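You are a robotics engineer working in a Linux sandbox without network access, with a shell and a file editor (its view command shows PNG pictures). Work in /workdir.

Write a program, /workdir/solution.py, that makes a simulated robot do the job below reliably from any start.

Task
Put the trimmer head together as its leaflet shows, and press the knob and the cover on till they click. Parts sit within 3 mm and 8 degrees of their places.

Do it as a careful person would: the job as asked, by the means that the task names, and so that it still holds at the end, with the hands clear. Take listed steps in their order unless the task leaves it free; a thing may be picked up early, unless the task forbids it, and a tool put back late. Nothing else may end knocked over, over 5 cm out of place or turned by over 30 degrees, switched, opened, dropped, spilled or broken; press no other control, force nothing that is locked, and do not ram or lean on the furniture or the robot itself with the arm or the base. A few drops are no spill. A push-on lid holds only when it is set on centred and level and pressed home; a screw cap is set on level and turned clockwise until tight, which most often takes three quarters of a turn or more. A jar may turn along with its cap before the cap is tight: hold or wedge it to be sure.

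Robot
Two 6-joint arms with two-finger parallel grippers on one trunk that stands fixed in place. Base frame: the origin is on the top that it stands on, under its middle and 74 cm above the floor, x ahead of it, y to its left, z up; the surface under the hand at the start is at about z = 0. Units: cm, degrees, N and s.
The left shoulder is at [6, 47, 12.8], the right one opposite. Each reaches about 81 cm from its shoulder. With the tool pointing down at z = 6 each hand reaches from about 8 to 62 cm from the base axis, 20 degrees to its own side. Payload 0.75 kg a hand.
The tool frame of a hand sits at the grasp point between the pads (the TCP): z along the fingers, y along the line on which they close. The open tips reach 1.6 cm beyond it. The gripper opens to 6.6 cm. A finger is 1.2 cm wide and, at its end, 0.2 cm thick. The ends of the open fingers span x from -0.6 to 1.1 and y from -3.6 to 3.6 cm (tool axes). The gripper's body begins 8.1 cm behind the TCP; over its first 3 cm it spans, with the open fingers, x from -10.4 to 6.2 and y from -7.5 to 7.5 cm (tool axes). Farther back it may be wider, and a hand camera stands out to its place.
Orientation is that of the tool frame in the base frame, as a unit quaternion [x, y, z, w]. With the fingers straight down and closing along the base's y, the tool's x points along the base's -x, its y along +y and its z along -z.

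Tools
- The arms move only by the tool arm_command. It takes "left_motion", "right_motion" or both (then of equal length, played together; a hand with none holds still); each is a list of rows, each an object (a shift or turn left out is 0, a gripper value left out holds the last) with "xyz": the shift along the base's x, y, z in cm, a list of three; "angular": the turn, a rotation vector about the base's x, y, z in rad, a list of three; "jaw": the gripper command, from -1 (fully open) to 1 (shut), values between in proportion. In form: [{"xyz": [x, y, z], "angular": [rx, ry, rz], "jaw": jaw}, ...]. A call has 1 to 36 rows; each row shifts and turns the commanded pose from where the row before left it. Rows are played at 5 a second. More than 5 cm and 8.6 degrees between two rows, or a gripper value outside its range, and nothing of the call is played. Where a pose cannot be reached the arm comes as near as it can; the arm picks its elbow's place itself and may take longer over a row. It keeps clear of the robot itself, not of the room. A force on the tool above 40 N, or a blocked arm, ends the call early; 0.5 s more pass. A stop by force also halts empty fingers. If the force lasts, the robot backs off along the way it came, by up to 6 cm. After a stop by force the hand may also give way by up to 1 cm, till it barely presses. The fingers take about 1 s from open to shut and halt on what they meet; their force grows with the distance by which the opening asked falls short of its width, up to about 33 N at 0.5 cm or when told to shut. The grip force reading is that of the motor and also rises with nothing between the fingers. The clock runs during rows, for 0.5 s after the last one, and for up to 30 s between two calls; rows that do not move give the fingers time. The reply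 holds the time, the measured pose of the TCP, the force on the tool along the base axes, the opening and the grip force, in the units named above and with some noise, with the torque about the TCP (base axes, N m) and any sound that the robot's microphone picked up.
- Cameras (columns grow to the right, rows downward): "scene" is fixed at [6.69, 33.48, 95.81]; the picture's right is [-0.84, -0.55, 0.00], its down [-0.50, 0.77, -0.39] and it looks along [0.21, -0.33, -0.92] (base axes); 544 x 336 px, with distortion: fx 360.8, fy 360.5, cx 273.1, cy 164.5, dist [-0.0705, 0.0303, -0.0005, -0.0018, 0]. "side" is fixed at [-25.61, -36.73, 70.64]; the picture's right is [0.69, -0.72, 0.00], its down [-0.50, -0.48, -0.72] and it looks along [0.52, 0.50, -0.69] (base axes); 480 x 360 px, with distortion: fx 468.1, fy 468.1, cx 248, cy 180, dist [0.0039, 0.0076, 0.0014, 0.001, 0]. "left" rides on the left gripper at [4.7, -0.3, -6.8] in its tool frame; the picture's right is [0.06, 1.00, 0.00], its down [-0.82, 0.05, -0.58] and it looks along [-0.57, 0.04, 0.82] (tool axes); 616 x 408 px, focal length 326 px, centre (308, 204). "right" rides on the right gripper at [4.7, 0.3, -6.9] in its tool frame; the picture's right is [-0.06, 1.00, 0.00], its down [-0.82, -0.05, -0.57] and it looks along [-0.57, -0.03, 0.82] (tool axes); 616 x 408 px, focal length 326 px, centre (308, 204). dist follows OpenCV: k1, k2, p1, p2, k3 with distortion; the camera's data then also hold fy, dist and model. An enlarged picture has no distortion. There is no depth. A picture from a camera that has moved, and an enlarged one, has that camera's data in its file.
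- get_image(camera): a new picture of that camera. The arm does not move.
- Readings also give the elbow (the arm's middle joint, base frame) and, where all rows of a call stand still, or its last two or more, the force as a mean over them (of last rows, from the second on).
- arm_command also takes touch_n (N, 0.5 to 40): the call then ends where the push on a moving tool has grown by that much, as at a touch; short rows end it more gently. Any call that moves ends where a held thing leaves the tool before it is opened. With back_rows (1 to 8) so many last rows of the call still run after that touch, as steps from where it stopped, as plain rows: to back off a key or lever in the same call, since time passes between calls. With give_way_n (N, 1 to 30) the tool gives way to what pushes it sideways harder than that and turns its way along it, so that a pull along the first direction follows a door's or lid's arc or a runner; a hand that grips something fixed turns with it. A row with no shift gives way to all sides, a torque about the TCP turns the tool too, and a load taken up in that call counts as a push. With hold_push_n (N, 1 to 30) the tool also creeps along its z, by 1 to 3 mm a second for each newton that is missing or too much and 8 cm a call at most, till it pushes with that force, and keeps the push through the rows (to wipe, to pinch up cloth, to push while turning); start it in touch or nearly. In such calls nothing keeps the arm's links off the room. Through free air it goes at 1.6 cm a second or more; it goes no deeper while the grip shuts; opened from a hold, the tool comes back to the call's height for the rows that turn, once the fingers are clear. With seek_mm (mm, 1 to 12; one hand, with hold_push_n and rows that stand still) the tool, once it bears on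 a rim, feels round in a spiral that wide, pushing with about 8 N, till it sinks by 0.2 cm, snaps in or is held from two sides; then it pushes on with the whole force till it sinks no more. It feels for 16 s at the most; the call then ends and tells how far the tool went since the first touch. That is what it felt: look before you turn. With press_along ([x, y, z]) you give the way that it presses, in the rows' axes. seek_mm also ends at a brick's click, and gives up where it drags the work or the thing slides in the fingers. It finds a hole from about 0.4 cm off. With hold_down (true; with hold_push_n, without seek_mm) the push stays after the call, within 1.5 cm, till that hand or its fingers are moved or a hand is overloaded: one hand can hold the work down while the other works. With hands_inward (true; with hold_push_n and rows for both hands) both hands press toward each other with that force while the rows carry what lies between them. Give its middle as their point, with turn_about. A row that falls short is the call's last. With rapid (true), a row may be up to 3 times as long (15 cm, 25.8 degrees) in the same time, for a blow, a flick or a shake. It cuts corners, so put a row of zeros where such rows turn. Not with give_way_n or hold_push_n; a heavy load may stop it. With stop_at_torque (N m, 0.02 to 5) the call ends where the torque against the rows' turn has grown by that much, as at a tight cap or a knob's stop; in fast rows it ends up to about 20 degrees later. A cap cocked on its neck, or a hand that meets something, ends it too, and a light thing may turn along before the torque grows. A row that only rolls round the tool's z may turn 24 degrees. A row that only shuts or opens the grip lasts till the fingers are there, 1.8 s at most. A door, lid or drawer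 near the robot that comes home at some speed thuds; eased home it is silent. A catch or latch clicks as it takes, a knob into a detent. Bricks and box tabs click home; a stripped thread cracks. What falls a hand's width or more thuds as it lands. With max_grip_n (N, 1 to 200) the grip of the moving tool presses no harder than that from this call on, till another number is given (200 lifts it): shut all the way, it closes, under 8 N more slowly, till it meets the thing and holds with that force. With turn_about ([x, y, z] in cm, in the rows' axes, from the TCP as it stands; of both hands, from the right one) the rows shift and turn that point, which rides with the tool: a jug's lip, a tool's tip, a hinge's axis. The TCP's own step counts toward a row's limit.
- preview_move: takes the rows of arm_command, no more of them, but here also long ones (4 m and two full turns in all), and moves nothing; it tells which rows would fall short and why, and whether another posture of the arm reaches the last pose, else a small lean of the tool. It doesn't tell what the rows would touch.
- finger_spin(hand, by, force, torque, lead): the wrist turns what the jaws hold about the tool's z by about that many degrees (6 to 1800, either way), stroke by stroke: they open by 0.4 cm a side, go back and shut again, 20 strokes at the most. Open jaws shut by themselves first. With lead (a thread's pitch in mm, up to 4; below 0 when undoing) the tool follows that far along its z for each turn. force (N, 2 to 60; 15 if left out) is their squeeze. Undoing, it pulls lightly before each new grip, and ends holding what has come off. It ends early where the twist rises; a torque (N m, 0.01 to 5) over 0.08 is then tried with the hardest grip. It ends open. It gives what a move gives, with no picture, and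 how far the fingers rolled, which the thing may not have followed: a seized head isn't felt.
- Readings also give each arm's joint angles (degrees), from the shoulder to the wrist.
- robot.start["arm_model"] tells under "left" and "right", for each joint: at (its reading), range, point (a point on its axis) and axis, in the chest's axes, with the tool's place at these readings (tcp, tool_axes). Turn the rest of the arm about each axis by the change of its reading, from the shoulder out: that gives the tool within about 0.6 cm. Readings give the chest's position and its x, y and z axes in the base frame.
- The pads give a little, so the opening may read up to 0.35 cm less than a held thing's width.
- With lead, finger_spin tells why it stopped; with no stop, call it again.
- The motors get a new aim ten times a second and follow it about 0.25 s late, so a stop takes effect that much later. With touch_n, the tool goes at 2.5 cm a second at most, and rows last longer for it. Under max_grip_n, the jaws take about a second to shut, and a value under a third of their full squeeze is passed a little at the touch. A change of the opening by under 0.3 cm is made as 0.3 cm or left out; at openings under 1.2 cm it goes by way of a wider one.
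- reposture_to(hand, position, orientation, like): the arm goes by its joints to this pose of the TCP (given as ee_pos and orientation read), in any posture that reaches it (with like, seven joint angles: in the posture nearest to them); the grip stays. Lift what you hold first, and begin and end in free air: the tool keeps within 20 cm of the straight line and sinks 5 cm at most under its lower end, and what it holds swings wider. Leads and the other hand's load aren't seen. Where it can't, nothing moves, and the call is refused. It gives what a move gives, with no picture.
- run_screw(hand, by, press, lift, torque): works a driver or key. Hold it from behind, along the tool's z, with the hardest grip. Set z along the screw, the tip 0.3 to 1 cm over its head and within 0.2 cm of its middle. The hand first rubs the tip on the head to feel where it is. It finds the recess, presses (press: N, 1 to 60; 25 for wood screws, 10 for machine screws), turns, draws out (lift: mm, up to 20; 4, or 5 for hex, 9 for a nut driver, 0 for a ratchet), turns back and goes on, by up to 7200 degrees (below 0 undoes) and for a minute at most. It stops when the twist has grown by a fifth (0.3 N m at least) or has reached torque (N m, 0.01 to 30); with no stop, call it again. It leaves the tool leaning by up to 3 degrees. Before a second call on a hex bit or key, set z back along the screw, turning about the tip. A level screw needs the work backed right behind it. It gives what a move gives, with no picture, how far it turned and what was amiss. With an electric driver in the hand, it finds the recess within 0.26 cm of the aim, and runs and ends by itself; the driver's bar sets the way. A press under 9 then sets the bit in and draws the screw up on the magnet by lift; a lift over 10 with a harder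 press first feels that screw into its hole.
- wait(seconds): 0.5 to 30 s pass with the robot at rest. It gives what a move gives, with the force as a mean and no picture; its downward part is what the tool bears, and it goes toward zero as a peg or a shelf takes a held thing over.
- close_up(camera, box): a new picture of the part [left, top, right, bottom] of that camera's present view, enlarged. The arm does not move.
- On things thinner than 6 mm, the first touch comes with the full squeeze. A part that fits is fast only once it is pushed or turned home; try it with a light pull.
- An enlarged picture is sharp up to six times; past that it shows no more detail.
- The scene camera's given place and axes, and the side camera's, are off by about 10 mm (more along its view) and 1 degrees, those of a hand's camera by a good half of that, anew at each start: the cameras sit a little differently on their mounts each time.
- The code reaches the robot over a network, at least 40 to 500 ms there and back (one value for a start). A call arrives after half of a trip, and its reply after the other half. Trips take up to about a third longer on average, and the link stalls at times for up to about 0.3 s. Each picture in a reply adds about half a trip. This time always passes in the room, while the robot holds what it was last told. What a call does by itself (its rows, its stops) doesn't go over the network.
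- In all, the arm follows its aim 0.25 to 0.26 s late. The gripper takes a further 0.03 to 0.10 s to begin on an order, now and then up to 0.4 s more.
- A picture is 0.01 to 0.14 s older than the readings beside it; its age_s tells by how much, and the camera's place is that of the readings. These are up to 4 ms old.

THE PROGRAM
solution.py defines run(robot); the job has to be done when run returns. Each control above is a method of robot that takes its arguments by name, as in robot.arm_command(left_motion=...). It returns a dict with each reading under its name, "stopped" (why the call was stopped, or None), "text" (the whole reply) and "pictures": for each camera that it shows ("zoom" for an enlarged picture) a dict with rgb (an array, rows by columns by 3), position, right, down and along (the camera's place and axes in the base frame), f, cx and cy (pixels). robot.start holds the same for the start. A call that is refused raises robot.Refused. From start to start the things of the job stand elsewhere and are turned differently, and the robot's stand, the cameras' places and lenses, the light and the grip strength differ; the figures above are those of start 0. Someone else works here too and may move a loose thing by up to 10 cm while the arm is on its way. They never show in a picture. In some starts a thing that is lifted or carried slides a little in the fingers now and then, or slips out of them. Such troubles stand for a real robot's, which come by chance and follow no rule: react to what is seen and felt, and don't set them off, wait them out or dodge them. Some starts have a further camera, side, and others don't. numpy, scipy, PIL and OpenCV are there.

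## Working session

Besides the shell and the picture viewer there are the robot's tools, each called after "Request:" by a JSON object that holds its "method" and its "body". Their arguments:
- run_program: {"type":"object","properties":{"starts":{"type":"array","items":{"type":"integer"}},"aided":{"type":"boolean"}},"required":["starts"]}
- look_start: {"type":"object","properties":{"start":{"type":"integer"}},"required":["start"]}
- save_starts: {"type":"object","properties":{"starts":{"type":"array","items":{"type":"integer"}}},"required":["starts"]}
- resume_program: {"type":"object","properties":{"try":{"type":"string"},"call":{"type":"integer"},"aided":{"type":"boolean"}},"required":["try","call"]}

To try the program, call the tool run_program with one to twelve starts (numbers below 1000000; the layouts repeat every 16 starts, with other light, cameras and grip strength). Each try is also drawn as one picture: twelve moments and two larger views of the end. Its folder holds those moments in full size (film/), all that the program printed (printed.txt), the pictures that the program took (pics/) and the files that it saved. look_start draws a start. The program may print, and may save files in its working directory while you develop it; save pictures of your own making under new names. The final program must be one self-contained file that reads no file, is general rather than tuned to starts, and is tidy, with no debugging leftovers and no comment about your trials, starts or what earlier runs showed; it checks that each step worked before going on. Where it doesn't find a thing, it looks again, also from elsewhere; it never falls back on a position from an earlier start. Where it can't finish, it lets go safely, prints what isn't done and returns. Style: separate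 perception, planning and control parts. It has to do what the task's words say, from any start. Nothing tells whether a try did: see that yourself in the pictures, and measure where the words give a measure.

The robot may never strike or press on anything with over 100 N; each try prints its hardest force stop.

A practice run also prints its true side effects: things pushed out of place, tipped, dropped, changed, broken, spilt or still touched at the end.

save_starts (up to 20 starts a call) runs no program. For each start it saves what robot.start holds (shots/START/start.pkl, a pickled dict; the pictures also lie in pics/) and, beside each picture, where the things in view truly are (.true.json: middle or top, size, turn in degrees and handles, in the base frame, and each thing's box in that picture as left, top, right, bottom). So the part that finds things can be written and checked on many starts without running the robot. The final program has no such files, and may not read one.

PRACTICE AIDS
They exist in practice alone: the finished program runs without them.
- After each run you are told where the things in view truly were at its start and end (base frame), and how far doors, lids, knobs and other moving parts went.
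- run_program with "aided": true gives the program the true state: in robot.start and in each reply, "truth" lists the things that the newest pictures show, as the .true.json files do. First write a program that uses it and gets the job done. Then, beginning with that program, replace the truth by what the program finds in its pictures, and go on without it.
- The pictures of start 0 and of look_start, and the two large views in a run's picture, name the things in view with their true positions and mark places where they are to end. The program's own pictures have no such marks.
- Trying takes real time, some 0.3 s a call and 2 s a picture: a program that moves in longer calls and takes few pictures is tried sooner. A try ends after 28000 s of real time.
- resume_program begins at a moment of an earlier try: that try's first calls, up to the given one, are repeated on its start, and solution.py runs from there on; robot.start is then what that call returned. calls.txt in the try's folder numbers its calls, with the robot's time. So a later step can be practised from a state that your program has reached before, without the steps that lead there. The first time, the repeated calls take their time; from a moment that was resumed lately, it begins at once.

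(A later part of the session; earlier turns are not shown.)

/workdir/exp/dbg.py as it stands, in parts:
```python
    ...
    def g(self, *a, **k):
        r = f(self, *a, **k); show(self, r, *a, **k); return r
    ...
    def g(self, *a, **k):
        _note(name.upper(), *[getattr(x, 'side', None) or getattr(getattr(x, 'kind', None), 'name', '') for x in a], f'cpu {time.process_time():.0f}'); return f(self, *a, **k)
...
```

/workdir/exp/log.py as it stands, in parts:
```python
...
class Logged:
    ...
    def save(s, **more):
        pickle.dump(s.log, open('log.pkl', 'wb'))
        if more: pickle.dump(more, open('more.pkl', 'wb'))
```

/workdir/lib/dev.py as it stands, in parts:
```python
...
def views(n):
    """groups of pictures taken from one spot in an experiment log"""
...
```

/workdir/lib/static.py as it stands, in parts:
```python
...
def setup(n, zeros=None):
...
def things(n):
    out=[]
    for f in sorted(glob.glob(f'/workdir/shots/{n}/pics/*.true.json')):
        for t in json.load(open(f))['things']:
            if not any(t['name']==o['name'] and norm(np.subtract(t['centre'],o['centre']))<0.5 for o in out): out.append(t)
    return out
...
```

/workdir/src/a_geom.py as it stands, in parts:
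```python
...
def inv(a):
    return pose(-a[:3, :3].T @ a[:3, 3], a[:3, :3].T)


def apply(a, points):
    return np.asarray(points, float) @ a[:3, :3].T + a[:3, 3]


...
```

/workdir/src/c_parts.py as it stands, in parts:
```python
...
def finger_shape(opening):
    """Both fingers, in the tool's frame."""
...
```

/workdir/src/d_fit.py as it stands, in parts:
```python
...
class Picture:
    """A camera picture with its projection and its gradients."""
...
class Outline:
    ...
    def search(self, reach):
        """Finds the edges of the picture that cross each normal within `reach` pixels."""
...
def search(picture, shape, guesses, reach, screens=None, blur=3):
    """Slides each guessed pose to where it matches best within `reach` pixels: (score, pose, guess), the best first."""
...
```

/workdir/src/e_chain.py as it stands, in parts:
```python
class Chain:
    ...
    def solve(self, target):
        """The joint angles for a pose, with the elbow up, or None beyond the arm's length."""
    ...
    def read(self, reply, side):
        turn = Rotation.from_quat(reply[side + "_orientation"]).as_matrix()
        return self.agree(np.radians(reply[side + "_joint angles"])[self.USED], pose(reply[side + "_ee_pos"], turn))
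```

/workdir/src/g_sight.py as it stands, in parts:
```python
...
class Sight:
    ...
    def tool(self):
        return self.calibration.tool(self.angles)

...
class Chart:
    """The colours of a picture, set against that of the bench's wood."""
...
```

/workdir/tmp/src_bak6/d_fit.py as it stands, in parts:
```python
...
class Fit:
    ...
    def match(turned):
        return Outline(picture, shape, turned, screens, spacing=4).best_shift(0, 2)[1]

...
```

```bash
cd /workdir && cat > tmp/leaf_set.py <<'EOF'
exec(open('/workdir/lib/static.py').read())
import re
Z={}
for d in sorted(glob.glob('runs/03[0-7]_start*')):
    m=re.search(r'zeros \[(.*?)\] \[(.*?)\]',open(d+'/printed.txt').read())
    if m: Z[int(d.split('start')[1])%16]=[[float(x) for x in g.split()] for g in m.groups()]
print(sorted(Z))
out=[]
for d in sorted(glob.glob('runs/03[4-8]_start*')):
    n=int(d.split('start')[1]); notes=open(d+'/notes.txt').read().splitlines()
    if n%16 not in Z: continue
    call=lambda l:int(re.match(r'\[(\d+)\]',l).group(1))
    a=call(next(l for l in notes if 'MEASURE_LEAFLET' in l)); b=call([l for l in notes if '] LEAFLET' in l][1])
    L=pickle.load(open(d+'/log.pkl','rb'))
    wide=[f for f in sorted(glob.glob(d+'/pics/*.png')) if 'zoom' not in f and not os.path.basename(f).startswith('000')]
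    cnt=lambda k:sum(e['name']=='get_image' for e in L[:k])
    s,_=setup(n%16,Z[n%16]); views=[]; fixed=[]
    def load(f):
        j=json.load(open(f[:-4]+'.json')); j['rgb']=np.array(Image.open(f).convert('RGB')); return j
    for f in wide[cnt(a):cnt(b)]:
        j=load(f); p=Picture(j); arm=s.arms[0 if 'left' in f else 1]; c=arm.calibration
        ang=arm.chain.solve(p.told@inv(c.given_mount))
        views.append((j,c.tool(ang)@c.mount,apply(inv(c.mount),finger_shape(6.6).faces)))
    for f in wide[:5]:
        if 'scene' in f or 'side' in f: j=load(f); fixed.append((j,Picture(j).told,()))
    t=[t for t in things(n%16) if 'leaflet' in t['name']]
    out.append(dict(name=d[5:],n=n%16,near=views,fixed=fixed,truth=(*t[0]['centre'][:2],t[0]['yaw']) if t else None))
pickle.dump(out,open('tmp/leaf_set.pkl','wb')); print(len(out))
sel=[o for o in out if o['name'] in('035_start100','035_start105','037_start119','036_start6','035_start110','036_start0')]
W=Image.new('RGB',(308*6,204*4))
for k,o in enumerate(sel):
    for i,(j,eye,scr) in enumerate(o['near']):
        ch=Chart(Picture(j),eye,scr); im=Image.fromarray(j['rgb']).resize((308,204)); ImageDraw.Draw(im).text((3,3),o['name'],fill=(0,255,255)); W.paste(im,(308*k,408*i))
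        m=np.dstack([np.nan_to_num(ch.masks['white'])*255,np.nan_to_num(ch.masks['metal'])*160,np.isnan(ch.masks['metal'])*120]).astype(np.uint8); W.paste(Image.fromarray(m).resize((308,204)),(308*k,408*i+204))
W.save('tmp/m.png')
EOF
python3 tmp/leaf_set.py
```

```text
[0, 1, 2, 3, 4, 5, 6, 7, 8, 9, 10, 11, 12, 13, 14, 15]
54
```

View /workdir/tmp/m.png

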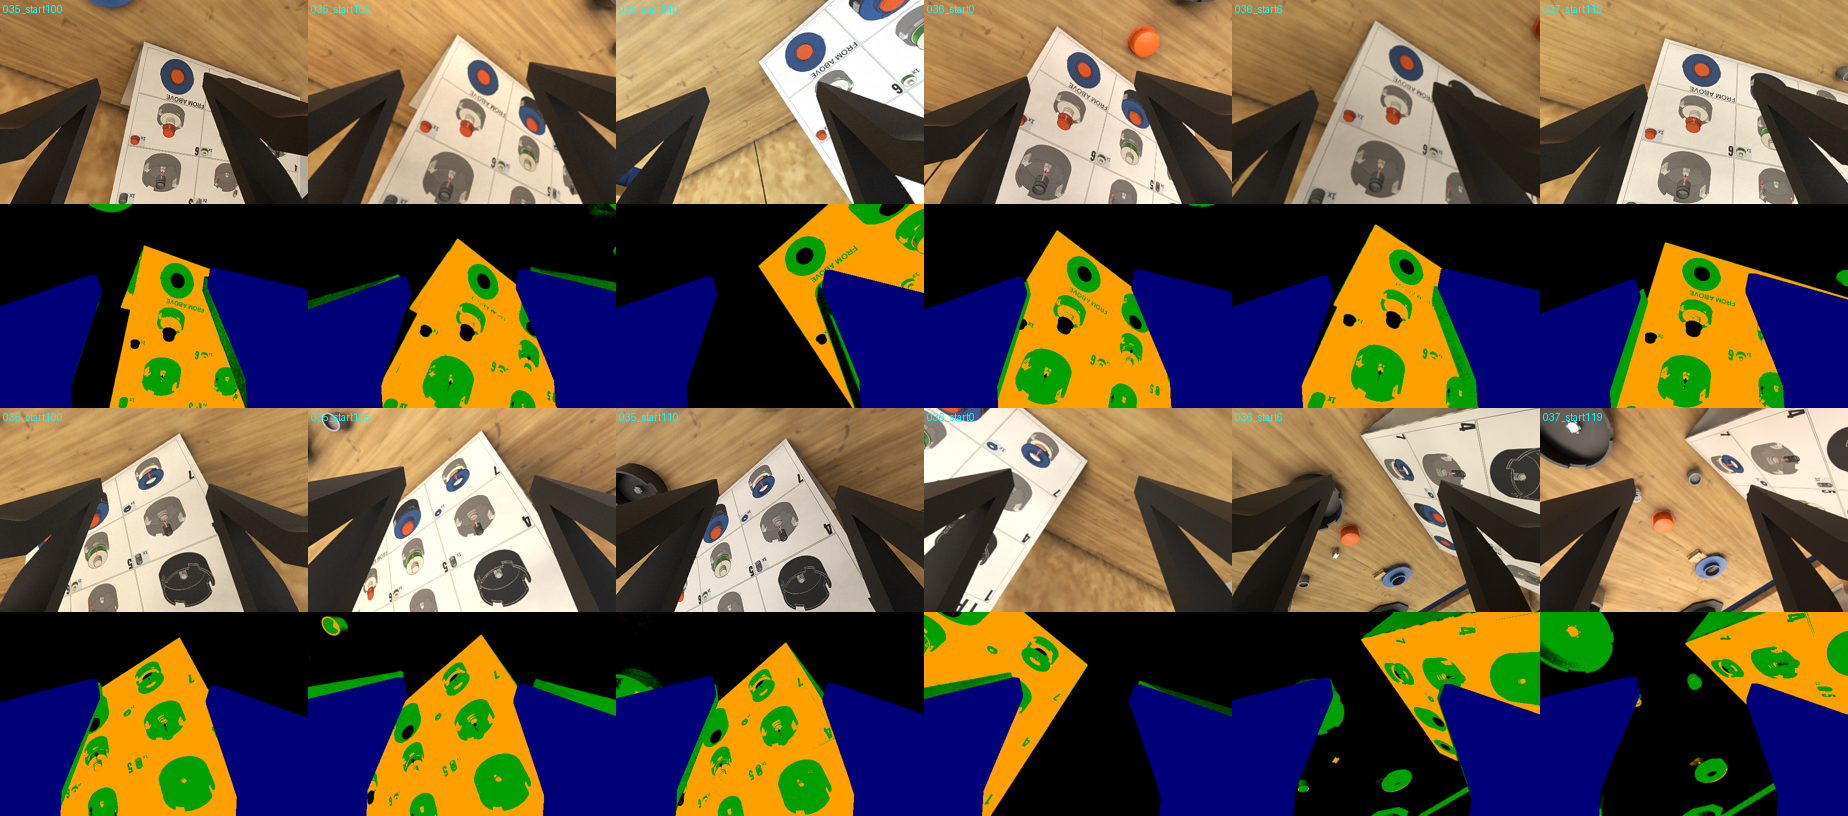

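```bash
cd /workdir && cat src/g_sight.py
```

```text
# How far a part may be from a guess, along and about the base's axes (the tool's, if it is held)
RESTING = (2, 2, 0.04, 0.002, 0.002, 0.2)
TRACKED = (2, 2, 0.04, 0.002, 0.002, 0.03)
PROPPED = (2, 2, 0.6, 0.15, 0.15, 0.2)
UNKNOWN = (3, 3, 3, 0.1, 0.1, 0.1)
HELD = (0.4, 0.04, 0.4, 0.03, 0.2, 0.05)
SEATED = (0.15, 0.15, 0.15, 0.05, 0.05, 0.2)

# The share of a part's edges that must show where it is expected, and where it is newly found; the least number of points
SURE, CERTAIN, ENOUGH = 0.58, 0.67, 70


class Sight:
    """What a hand's camera shows while the arm rests."""

    def __init__(self, arm):
        self.robot, self.side, self.calibration = arm.robot, arm.side, arm.calibration
        self.wide = Picture(self.robot.get_image(camera=self.side)["pictures"][self.side])
        self.first = self.angles = arm.chain.agree(arm.angles, self.wide.told @ inv(self.calibration.given_mount))
        self.fingers = finger_shape(arm.opening)

    def heed(self, picture):
        """Takes on the posture in which a picture was taken, since the arm creeps while it rests."""
        creep = gap(*(one.told @ inv(self.calibration.given_mount) for one in (self.wide, picture)))
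        self.angles = self.first + np.linalg.lstsq(self.calibration.chain.jacobian(self.first), creep, rcond=1e-3)[0]

    @property
    def tool(self):
        return self.calibration.tool(self.angles)

    @property
    def eye(self):
        return self.tool @ self.calibration.mount

    def screens(self, others=()):
        """The faces that may hide things: the fingers, and other parts given as (kind, pose)."""
        faces = [apply(inv(self.calibration.mount), self.fingers.faces)]
        return np.vstack(faces + [apply(inv(self.eye) @ place, kind.shape.faces) for kind, place in others])

    def shows(self, points):
        seen = apply(inv(self.eye), points)
        return self.wide.inside(self.wide.project(seen), 4) & (seen[:, 2] > 1) & ~hidden(seen, self.screens())

    def close_up(self, point, radius):
        """An enlarged picture of a ball, or the wide one if that shows it as well."""
        centre = apply(inv(self.eye), point)
        half = radius * self.wide.focal[0] * norm(centre) / max(centre[2], 1) ** 2
        share = max(2 * half / self.wide.size[1], 1 / 6)
        if share > 0.85:
            return self.wide
        size = self.wide.size * share
        corner = np.clip(self.wide.project(centre) - size / 2, 0, self.wide.size - size)
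        box = [int(round(value)) for value in (*corner, *(corner + size))]
        return Picture(self.robot.close_up(camera=self.side, box=box)["pictures"]["zoom"])

    def fit_fingers(self):
        told = inv(self.calibration.given_mount)
        shifts = itertools.product((-0.8, 0, 0.8), (-0.5, 0, 0.5), (-0.9, -0.3, 0.3, 0.9))
        found = search(self.wide, self.fingers, [told @ pose(shift) for shift in shifts], 14)
        stiffness = np.diag([1.0] * 3 + [2500] * 3)
        return max((fit_edges(self.wide, self.fingers, place, told, stiffness) for _, place, _ in found[:6]),
                   key=lambda fit: fit.share)

    def find(self, kind, guesses, doubt, spread, others=(), shape=None, picture=None, any_turn=False):
        """Looks for a part within `doubt` cm of guessed poses, and gives the best fit with its pose in the base frame."""
        shape, middle = shape or kind.shape, apply(guesses[0], kind.middle)
        picture = picture or self.close_up(middle, np.hypot(kind.radius, kind.height / 2) + doubt)
        self.heed(picture)
        eye, screens = self.eye, self.screens(others)
        axes = (self.tool if spread is HELD else np.eye(4))[:3, :3].T @ eye[:3, :3]

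        def fitted(place, prior):
            turn = np.kron(np.eye(2), axes @ prior[:3, :3])
            stiffness = turn.T @ np.diag(np.power(spread, -2.0)) @ turn
            stiffness[5, 5] += 0 if kind.period else 1e6
            return fit_edges(picture, shape, place, prior, stiffness, screens)

        guesses = [inv(eye) @ guess for guess in guesses]
        reach = doubt * picture.focal[0] / norm(middle - eye[:3, 3]) + 4
        fits = [fitted(place, guess) for _, place, guess in search(picture, shape, guesses, reach, screens)[:3]]
        fit = max(fits, key=lambda fit: fit.share, default=Fit(guesses[0], 0.0, 0, np.eye(6)))
        if any_turn and kind.period and kind.radius > 3 and fit.share > 0.3:
            spin = (small_spin if spread is HELD else any_spin)(partial(turned_match, picture, shape, fit.place, screens))
            place = fit.place @ upright(0, 0, 0, spin * DEG)
            fit = fitted(place, place)
        fit.found, fit.picture, fit.kind = eye @ fit.place, picture, kind
        return fit

    def identify(self, point, kinds, others, shapes, thorough, floor=0.0):
        """The fit of the part that stands about a point, or None; if thorough, it may also be propped or toppled."""
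        def fits(guesses, spread, heights=(0,), among=kinds):
            found = [self.find(kind, [raised(guess, floor + z) for z in heights for guess in guesses(kind, point)],
                               1.5, spread, others, shapes.get(kind), picture, True)
                     for kind in among if guesses(kind, point)]
            return [fit for fit in found if fit.count >= ENOUGH and -0.3 < fit.kind.lowest(fit.found) - floor < 1.8]

        def best(options):
            return max(options, key=lambda fit: fit.evidence, default=None)

        picture = self.close_up(point, max(kind.radius for kind in kinds) + 2.0)
        fit = best(fit for fit in fits(Kind.standing, RESTING) if fit.share > CERTAIN)
        if fit is None or fit.share < 0.72:
            odd = fits(Kind.standing, PROPPED, (0.4, 1.2), [kind for kind in kinds if thorough or kind.radius > 2])
            odd += fits(Kind.toppled, RESTING) if thorough else []
            other = best(fit for fit in odd if fit.share > CERTAIN + 0.02)
            if fit is None or other and other.evidence > 1.3 * fit.evidence:
                return other
        return fit

    def agree(self, kind, place, found):
        """Whether two poses of a part are one, as far as this sight can tell."""
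        off, ray = apply(found, kind.middle) - apply(place, kind.middle), unit(place[:3, 3] - self.eye[:3, 3])
        askew = min(tilt_of(inv(place) @ found @ alike) for alike in kind.alike)
        return norm(np.cross(off, ray)) < 0.25 and norm(off) < 0.7 and askew < 7 * DEG

    def chart(self):
        return Chart(self.wide, self.eye, self.screens())


class Chart:
    """The colours of a picture, set against that of the bench's wood."""

    CELL = 0.25
    CELLS = np.moveaxis(np.indices((320, 456)), 0, -1) * CELL + (-8, -57)
    PATCHES = {"black": (1.9, 4.5, 6.5, 0.45), "white": (2.4, 3.5, 5.0, 0.45), "blue": (1.3, 4.5, 7.0, 0.4),
               "orange": (1.5, 2.0, 4.0, 0.45), "metal": (1.2, 0.9, 2.2, 0.15)}

    def __init__(self, picture, eye, screens=()):
        self.picture, self.eye = picture, eye
        red, light, blue = cv2.split(np.log(cv2.GaussianBlur(picture.rgb.astype(np.float32), (0, 0), 0.6) + 8))
        red, cool = red - light, blue - red
        wood = (cool < -0.4) & (light > 4.2)
        if wood.any():
            red, light, cool = (layer - np.median(layer[wood]) for layer in (red, light, cool))
        grey = np.clip((cool - 0.12) / 0.3, 0, 1)
        masks = {"black": grey * (light < -0.55) * (cool < 0.85), "white": grey * (light > 0.05) * (cool < 0.85),
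                 "blue": cool > 0.85, "orange": red > 0.25, "metal": grey, "light": light}
        covered = np.zeros(light.shape, np.uint8)
        for face in screens:
            cv2.fillConvexPoly(covered, np.int32(picture.project(face).clip(-5000, 5000)), 1)
        covered = cv2.dilate(covered, np.ones((9, 9), np.uint8)) > 0
        self.masks = {colour: np.where(covered, np.nan, mask).astype(np.float32) for colour, mask in masks.items()}

    def sample(self, colour, points):
        """A mask's values at points of the room; NaN where the picture doesn't show them."""
        seen = apply(inv(self.eye), points)
        pixels = self.picture.project(seen)
        shown = self.picture.inside(pixels) & (seen[..., 2] > 0.6 * np.linalg.norm(seen, axis=-1))
        return np.where(shown, self.picture.colours(pixels, self.masks[colour])[..., 0], np.nan)

    def plan(self, colour, height):
        points = np.dstack([self.CELLS, np.full(self.CELLS.shape[:2], height)])
        return points, np.nan_to_num(self.sample(colour, points)).astype(np.float32)

    def patches(self, colour):
        """The middles of patches that have a part's colour and about its size, the clearest first."""
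        height, radius, limit, least = self.PATCHES[colour]
        points, plan = self.plan(colour, height)
        plan = cv2.morphologyEx(plan, cv2.MORPH_TOPHAT, np.ones((2 * int(limit / self.CELL) + 1,) * 2, np.uint8))
        disc = cv2.getStructuringElement(cv2.MORPH_ELLIPSE, (2 * int(radius / self.CELL) + 1,) * 2)
        ring = np.pad(np.zeros_like(disc), 10, constant_values=1)
        plan = cv2.filter2D(plan, -1, np.pad(disc, 10) / disc.sum() - ring / ring.sum())
        plan, found = cv2.GaussianBlur(plan, (0, 0), 1.5), []
        while plan.max() > least:
            found.append(points[np.unravel_index(plan.argmax(), plan.shape)])
            plan[np.linalg.norm(points - found[-1], axis=2) < 2 * radius + 0.5] = 0
        return found

    def bumps(self):
        """The points of the top that are not plain wood."""
        points, plan = self.plan("light", 0.5)
        usual = cv2.medianBlur(np.uint8(np.clip(plan * 40 + 128, 0, 255)), 51) / 40 - 3.2
        contrast = cv2.GaussianBlur(np.abs(cv2.GaussianBlur(plan, (0, 0), 1.5) - usual), (0, 0), 3)
        return points[::4, ::4][contrast[::4, ::4] > 0.12][:, :2]


def find_leaflet(charts):
    """The pose of the leaflet's foot, with x to its back: where a white sheet stands out best. None if none does."""
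    half, top = LEAFLET_HALF_WIDTH, LEAFLET_HEIGHT
    across, up = np.linspace(1 - half, half - 1, 14), np.linspace(1, top - 1, 9)

    def rim(out):
        flat = [(y, z) for y in across for z in (-out, top + out)] + [(y, z) for y in (-half - out, half + out) for z in up]
        return np.array([(LEAFLET_SLOPE * z if z > 0 else z, y, max(z, 0)) for y, z in flat])

    def scores(places, depths):
        cos, sin = np.cos(places[:, 2:]), np.sin(places[:, 2:])
        total = 0.0
        for depth, sign in itertools.product(depths, (-1, 1)):
            x, y, z = rim(sign * depth).T
            points = np.dstack([places[:, :1] + cos * x - sin * y, places[:, 1:2] + sin * x + cos * y, z + 0 * cos])
            for chart in charts:
                white = chart.sample("white", points)
                total = total + np.nansum(white + chart.sample("metal", points) - 1 if sign < 0 else -white, axis=1)
        return total / (len(depths) * len(rim(0)))

    places = np.array(list(itertools.product(range(30, 72, 3), range(-45, 46, 3), np.arange(-48, 49, 8) * DEG)))
    for step, depths in ((1.0, (2.5, 5)), (0.3, (1, 3)), (0, (0.4, 1, 2.5))):
        values = scores(places, depths)
        best = places[values.argmax()]
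        places = best + step * np.array(list(itertools.product(range(-4, 5), repeat=3))) * (1, 1, 2 * DEG)
    return upright(best[0], best[1], 0, best[2]) if values.max() > 0.15 else None
```

```bash
cd /workdir && cat src/j_scout.py && cat tmp/leaf.py && cat tmp/metal.py
```

```text
class Scout:
    """Takes the cameras to where they can find the parts, and keeps the bench's record up to date."""

    GRID = [(x, y * side, 1.0) for x, y in [(28, 0), (30, 22), (42, 0), (14, 12), (44, 24), (16, 32), (30, 42), (4, 24), (54, 12),
                                            (48, 44)] for side in (1, -1)]
    DISTANCES = [(32, 26, 20, 40), (27, 33, 21, 40), (22, 28, 36)]

    def __init__(self, robot):
        self.robot = robot
        self.arms = [Arm(robot, side) for side in ("left", "right")]
        self.bench = Bench([arm.chain.shoulder for arm in self.arms])
        self.planner = Planner(self.bench, self.arms)
        self.survey = Survey([arm.calibration for arm in self.arms])
        self.fixed = [camera for camera in ("scene", "side") if camera in robot.start["pictures"]]
        self.charts, self.calibrated = [], False

    def park(self, arm):
        goal = pose(np.r_[arm.chain.shoulder[:2] + (22, 0), 28], hand_down(0))
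        if norm(gap(arm.tool, goal)[:3]) > 5:
            arm.travel(self.planner.way(arm, goal, arm.hull()))

    def move(self, arm, goal, opening=None, skip=None, pace=3.5):
        for other in self.arms:
            if other is not arm:
                self.park(other)
        corners = self.planner.way(arm, goal, arm.hull(opening), skip)
        try:
            arm.travel(corners, pace, opening)
        except Blocked:
            arm.refused.append(corners[-1])
            raise

    def look_at(self, point, distances, arms=None, **how):
        """A sight of a point from the best place that an arm reaches, or None."""
        arm, tool = self.planner.outlook(point, distances, arms, **how)
        if arm is None:
            return None
        self.move(arm, tool, WIDEST)
        return Sight(arm)

    def overview(self):
        """Looks at the bench with the fixed cameras, the arms out of their way."""
        for arm in self.arms:
            self.park(arm)
        pictures = [Picture(self.robot.get_image(camera=camera)["pictures"][camera]) for camera in self.fixed]
        self.charts = [Chart(picture, picture.told) for picture in pictures]
        self.bench.bumps = self.charts[0].bumps()

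    def patches(self, chart, colour):
        return [point for point in chart.patches(colour) if self.bench.vacant(point, chart.eye)]

    def leads(self, parts):
        """Points to look at for missing parts: where they last were, where their colours show, then everywhere."""
        yield from [part.last * (1, 1, 0) + UP for part in parts if part.last is not None]
        if all(part.place is not None for part in parts):
            return
        self.overview()
        for rank in range(6):
            for chart, colour in itertools.product(self.charts, dict.fromkeys(part.kind.colour for part in parts)):
                if any(part.rest is None and part.kind.colour == colour for part in parts):
                    yield from self.patches(chart, colour)[rank:rank + 1]
        yield from np.array(self.GRID)

    def sweep(self, parts, distances, arms=None):
        """Sights of one lead after another, till these parts are found."""
        sights = []
        for point in self.leads(parts):
            if all(part.place is not None for part in parts):
                return
            ring = point + lifted(polar(5.0, np.arange(8) * np.pi / 4), 0)
            if not any(sight.shows(ring).all() and norm(point - sight.eye[:3, 3]) < 42 for sight in sights):
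                sight = self.look_at(point, distances, arms, slant=15 * DEG)
                if sight:
                    sights.append(sight)
                    yield sight

    def prepare(self):
        """Finds the leaflet and the housing, and learns from the housing how the arms' readings err."""
        for arm in self.arms:
            self.survey.add(arm.calibration, None, Sight(arm).fit_fingers())
        self.overview()
        self.bench.leaflet = find_leaflet(self.charts)
        first = self.spot_housing()
        arms = sorted(self.arms, key=lambda arm: arm.side != first.side)
        stays = [self.calibrate(arm, 5) for arm in arms]
        for arm in arms:
            if self.survey.merge(*stays[-2:]):
                break
            stays.append(self.calibrate(arm, 2))
        self.bench.housing.lies(stays[-1].level)
        self.measure_leaflet()
        self.calibrated = True

    def spot_housing(self, arms=None):
        """Finds the housing with a camera whose pose is known but roughly, and gives the sight that showed it."""
        housing = self.bench.housing
        housing.rest = None
        for distances in self.DISTANCES:
            for sight in self.sweep([housing], distances, arms):
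                for point in self.patches(sight.chart(), HOUSING.colour)[:3]:
                    fit = self.fit_housing(sight, upright(*point[:2]), 3.0)
                    if fit:
                        housing.lies(Stay(fit.found).level)
                        return sight
        raise Stuck("the housing is nowhere to be seen")

    @staticmethod
    def fit_housing(sight, guess, doubt):
        guesses = [raised(guess, z) for z in ((-1.5, -0.5, 0.5, 1.5) if doubt > 2 else (0,))]
        fit = sight.find(HOUSING, guesses, doubt, UNKNOWN, any_turn=doubt > 2)
        return fit if fit.share > 0.62 and fit.count > 100 else None

    def calibrate(self, arm, count):
        """Looks at the housing with the wrist in postures as different as may be, and gives its latest stay."""
        housing, used, stay, views = self.bench.housing, [], None, []
        for _ in range(count + 7):
            views = views or [(cost, tool, arm.angles_for(tool)) for distance in (19, 25, 32, 40) for cost, tool
                              in self.planner.outlooks(arm, housing.last, distance, 18 * DEG, 4, (-15, 0, 15))]
            if not views:
                break
            _, tool, angles = max(views, key=lambda view: -view[0] / 12 + min(
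                [norm((view[2] - other) * (1, 1, 1, 2, 2, 0.7)) for other in used], default=0))
            used.append(angles)
            self.move(arm, tool, WIDEST)
            sight = Sight(arm)
            fit = self.fit_housing(sight, stay.place, 1.5) if stay else self.fit_housing(sight, housing.rest, 4.5)
            if fit is None:
                self.spot_housing([arm])
                stay, views, count = None, [], count + bool(stay)
                continue
            stay = stay or Stay(fit.found)
            fit.place = min((fit.place @ alike for alike in HOUSING.alike),
                            key=lambda place: norm(gap(sight.eye @ place, stay.place)[3:]))
            self.survey.add(arm.calibration, sight.angles, fit, stay)
            housing.lies(stay.level)
            count -= 1
            if count == 0:
                return stay
        raise Setback(f"the {arm.side} hand's camera doesn't get to see the housing")

    def measure_leaflet(self):
        """Looks at the corners of the leaflet's foot from near by."""
        rough = self.bench.leaflet
        points = np.array([(44, 15, 0), (44, -15, 0)]) if rough is None else apply(
            rough, [(0, side * (LEAFLET_HALF_WIDTH - 4), 0) for side in (-1, 1)])
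        sights = [self.look_at(point, (32, 38), slant=15 * DEG, room=4) for point in points]
        found = find_leaflet([sight.chart() for sight in sights if sight])
        if rough is None or found is not None and norm(found[:3, 3] - rough[:3, 3]) < 8:
            self.bench.leaflet = found

    def scan(self, sight):
        """Notes the missing parts that a sight shows on the bench."""
        bench, chart = self.bench, sight.chart()
        for colour in dict.fromkeys(part.kind.colour for part in bench.missing):
            kinds = list(dict.fromkeys(part.kind for part in bench.parts if part.kind.colour == colour))
            ring = lifted(polar(kinds[0].radius, np.arange(12) * np.pi / 6), 0)
            for point in self.patches(chart, colour)[:6]:
                wanted = [part for part in bench.missing if part.kind in kinds]
                if not wanted or norm(point - sight.eye[:3, 3]) > 48 or sight.shows(point + ring).mean() < 0.8:
                    continue
                fit = sight.identify(point, kinds, bench.around(point), {HOUSING: bench.shape_of(bench.housing)},
                                     any(part.searches > 1 for part in wanted))
                for part in wanted:
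                    if fit and fit.kind is part.kind and bench.vacant(apply(fit.found, part.kind.middle), sight.eye):
                        part.lies(fit.found)

    def rummage(self, part):
        """Looks for a missing part in and on the housing."""
        bench, housing, kind = self.bench, self.bench.housing, part.kind
        sight = self.look_at(housing.last, (21, 25, 30))
        if sight is None or not self.measure(sight, housing, 1.2, any_turn=True):
            return
        others, fits = bench.around(housing.last, part), []
        seats = [seat for other, seat in bench.steps_left() if other is kind]
        for seat in seats:
            guesses = [housing.rest @ raised(seat, z) @ spin for z in (0, kind.entry / 2, kind.entry)
                       for spin in kind.standing((0, 0))]
            fits.append(sight.find(kind, guesses, 1.2, PROPPED, others, any_turn=True))
        for point in apply(housing.rest, lifted(polar(2.9, np.arange(8) * np.pi / 4), 1.4)) if kind.radius < 2 else ():
            fits.append(sight.identify(point, [kind], others, {}, True, floor=0.4))
        fits = [fit for fit in fits if fit and fit.share > CERTAIN and fit.count >= ENOUGH
                and all(norm(fit.found[:3, 3] - place[:3, 3]) > 0.7 or other is not kind for other, place in others)]
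        if fits:
            part.lies(max(fits, key=lambda fit: fit.evidence).found)
            for seat in seats:
                if not kind.clicks and sight.agree(kind, housing.rest @ seat, part.rest):
                    part.rest, part.seat = None, seat

    def seek(self):
        """Looks for the missing parts that it hasn't yet given up on; tells whether there were any."""
        bench = self.bench
        parts = [part for part in bench.missing if part.searches < len(self.DISTANCES)]
        distances = self.DISTANCES[min((part.searches for part in parts), default=0)]
        for part in parts:
            part.searches += 1
            if part.searches > 1 and part.last is not None and bench.housing.rest is not None:
                self.rummage(part)
        for sight in self.sweep(parts, distances):
            self.scan(sight)
        return bool(parts)

    def sits(self, arm, part):
        """Tells whether a part shows in its seat, or gives None if no view shows the seat."""
        housing, verdict = self.bench.housing, None
        for distances in ((21, 25, 30), (17, 28, 34)):
            sight = self.look_at((housing.last + part.last) / 2, distances, [arm])
            if sight and self.measure(sight, housing, 1.2, any_turn=True):
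                fit = sight.find(part.kind, [part.place], 0.1, SEATED, self.bench.around(housing.last, part))
                if fit.share > SURE and sight.agree(part.kind, part.place, fit.found):
                    return True
                verdict = False if fit.count >= ENOUGH else verdict
        return verdict

    def measure(self, sight, part, doubt, load=None, any_turn=False):
        """Measures a resting part anew; tells whether it is still there, or gives None if it is hidden."""
        others = self.bench.around(part.last, part) + ([(load.part.kind, sight.tool @ load.hold)] if load else [])
        spread = TRACKED if part.rest[2, 3] == 0 else PROPPED
        shifts = lifted(polar(0.5, np.arange(6) * np.pi / 3), 0) if part.kind is HOUSING else []
        guesses = [part.rest] + [pose(shift) @ part.rest for shift in shifts]
        fit = sight.find(part.kind, guesses, doubt, spread, others, self.bench.shape_of(part), any_turn=any_turn)
        if fit.count < ENOUGH * (2 if part.kind is HOUSING else 1):
            return None
        if fit.share > SURE:
            part.lies(fit.found)
        return fit.share > SURE

    def measure_hold(self, sight, load):
        """Measures how a part lies in the fingers, in which it may have slid; tells whether it is still there."""
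        kind, known = load.part.kind, sight.tool @ load.hold
        others = self.bench.around(known[:3, 3])
        swung = [known @ pose(turn=rot(load.hold[1, :3] * lean * DEG)) for lean in (0, -12, 12)] + [raised(known, -1.1)]
        slid_fit = sight.find(kind, swung, 0.7, HELD, others, any_turn=True)
        fit = sight.find(kind, [known], 0.05, HELD, others, picture=slid_fit.picture, any_turn=True)
        fit = slid_fit if slid_fit.share > fit.share + 0.04 else fit
        if fit.share < SURE - 0.1:
            return False
        load.hold = inv(sight.tool) @ fit.found
        return True
exec(open('/workdir/lib/static.py').read())
import re
rows={}
for d in sorted(glob.glob('runs/03[4-8]_start*')):
    n=int(d.split('start')[1]); v=[re.findall(r'-?\d+\.\d*',l.split('LEAFLET')[1].replace('float64','')) for l in open(d+'/notes.txt') if 'LEAFLET (' in l or 'LEAFLET None' in l]
    rows.setdefault(n%16,[]).append(' > '.join(','.join(f'{float(x):.0f}' for x in a) for a in v[:2]))
for n in range(16):
    t=[t for t in things(n) if 'leaflet' in t['name']]
    print(n,[(x['centre'],x['yaw'],x['size']) for x in t],'|',' | '.join(rows[n][:5]))
exec(open('/workdir/lib/static.py').read())
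S=pickle.load(open('tmp/metal_set.pkl','rb'))
T={n:things(n) for n in range(16)}; B={n:laid(n).bench for n in range(16)}
def variants(pic):
    red, light, blue = cv2.split(np.log(cv2.GaussianBlur(pic.rgb.astype(np.float32), (0, 0), 0.6) + 8))
    red, cool = red - light, blue - red
    wood = (cool < -0.4) & (light > 4.2)
    if wood.any(): red, light, cool = (layer - np.median(layer[wood]) for layer in (red, light, cool))
    grey = np.clip((cool - 0.12) / 0.3, 0, 1)
    usual = cv2.medianBlur(np.uint8(np.clip(light * 50 + 128, 0, 255)), 61) / 50 - 2.56
    dev=np.abs(light-usual)
    return dict(grey=grey, g2=np.clip((cool-0.04)/0.3,0,1), m1=np.maximum(grey,np.clip((dev-0.15)/0.4,0,1)), m2=np.maximum(grey,0.5*np.clip((dev-0.15)/0.25,0,1)), m3=np.clip((cool+0.5*dev-0.15)/0.35,0,1))
res={}
Chart.PATCHES['metal']=(1.2,0.9,2.2,0.05)
def patches(self, colour):
    height, radius, limit, least = self.PATCHES[colour]
    points, plan = self.plan(colour, height)
    plan = cv2.morphologyEx(plan, cv2.MORPH_TOPHAT, np.ones((2 * int(limit / self.CELL) + 1,) * 2, np.uint8))
    disc = cv2.getStructuringElement(cv2.MORPH_ELLIPSE, (2 * int(radius / self.CELL) + 1,) * 2)
    ring = np.pad(np.zeros_like(disc), 10, constant_values=1)
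    plan = cv2.filter2D(plan, -1, np.pad(disc, 10) / disc.sum() - ring / ring.sum())
    plan, found = cv2.GaussianBlur(plan, (0, 0), 1.5), []
    while plan.max() > least and len(found)<60:
        found.append((plan.max(),points[np.unravel_index(plan.argmax(), plan.shape)]))
        plan[np.linalg.norm(points - found[-1][1], axis=2) < 2 * radius + 0.5] = 0
    return found
for f,n in S[int(sys.argv[1])::int(sys.argv[2])]:
    j=json.load(open(f[:-4]+'.json')); j['rgb']=np.array(Image.open(f).convert('RGB')); pic=Picture(j); cam=f.split('_')[-1][:-4]
    hand=cam in('left','right')
    mount=pose((4.7,0,-6.8),squared_up(np.column_stack([(0,1,0),(-.82,0,-.57),(-.57,0,.82)])))
    scr=apply(inv(mount),finger_shape(6.6).faces) if hand else ()
    ch=Chart(pic,pic.told,scr); cov=np.isnan(ch.masks['metal'])
    small=[t for t in T[n] if t['name'].split()[-1] in('eyelet','hub','spring') and t['centre'][2]<3]
    C=np.array([t['centre'] for t in small])
    vis=[not np.isnan(ch.sample('metal',(c+lifted(polar(4.5,np.arange(8)*np.pi/4),0))[None])).any() and (not hand or norm(c-pic.told[:3,3])<45) for c in C]
    for name,m in variants(pic).items():
        ch.masks['metal']=np.where(cov,np.nan,m).astype(np.float32); P=patches(ch,'metal')
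        r=res.setdefault((name,hand),dict(tp=[],fp=[],n=0)); r['n']+=1
        for c,v,t in zip(C,vis,small):
            if v: r['tp'].append((max([s for s,p in P if norm((p-c)[:2])<3.5],default=0),f,t['name'],c))
        for s,p in P:
            if np.linalg.norm(C[:,:2]-p[:2],axis=1).min()>3.5 and B[n].gaps(np.array([p]))[1:].min()>3.5 and 3<p[0]<52 and abs(p[1])<42 and (not hand or norm(p-pic.told[:3,3])<48): r['fp'].append(s)
for (name,hand),r in sorted(res.items(),key=lambda kv:kv[0][::-1]):
    tp=np.array([t[0] for t in r['tp'] if 'eyelet' in t[2]]); fp=np.array(r['fp'])
    print(name,'hand' if hand else 'fixed',len(tp),'eyelet pct',np.percentile(tp,[1,3,5,10,25,50]).round(2),' miss/fp per picture',[(th,round((tp<th).mean(),3),round((fp>th).sum()/r['n'],2)) for th in(.07,.1,.15,.2)])
pickle.dump(res,open('tmp/metal_res.pkl','wb'))
```

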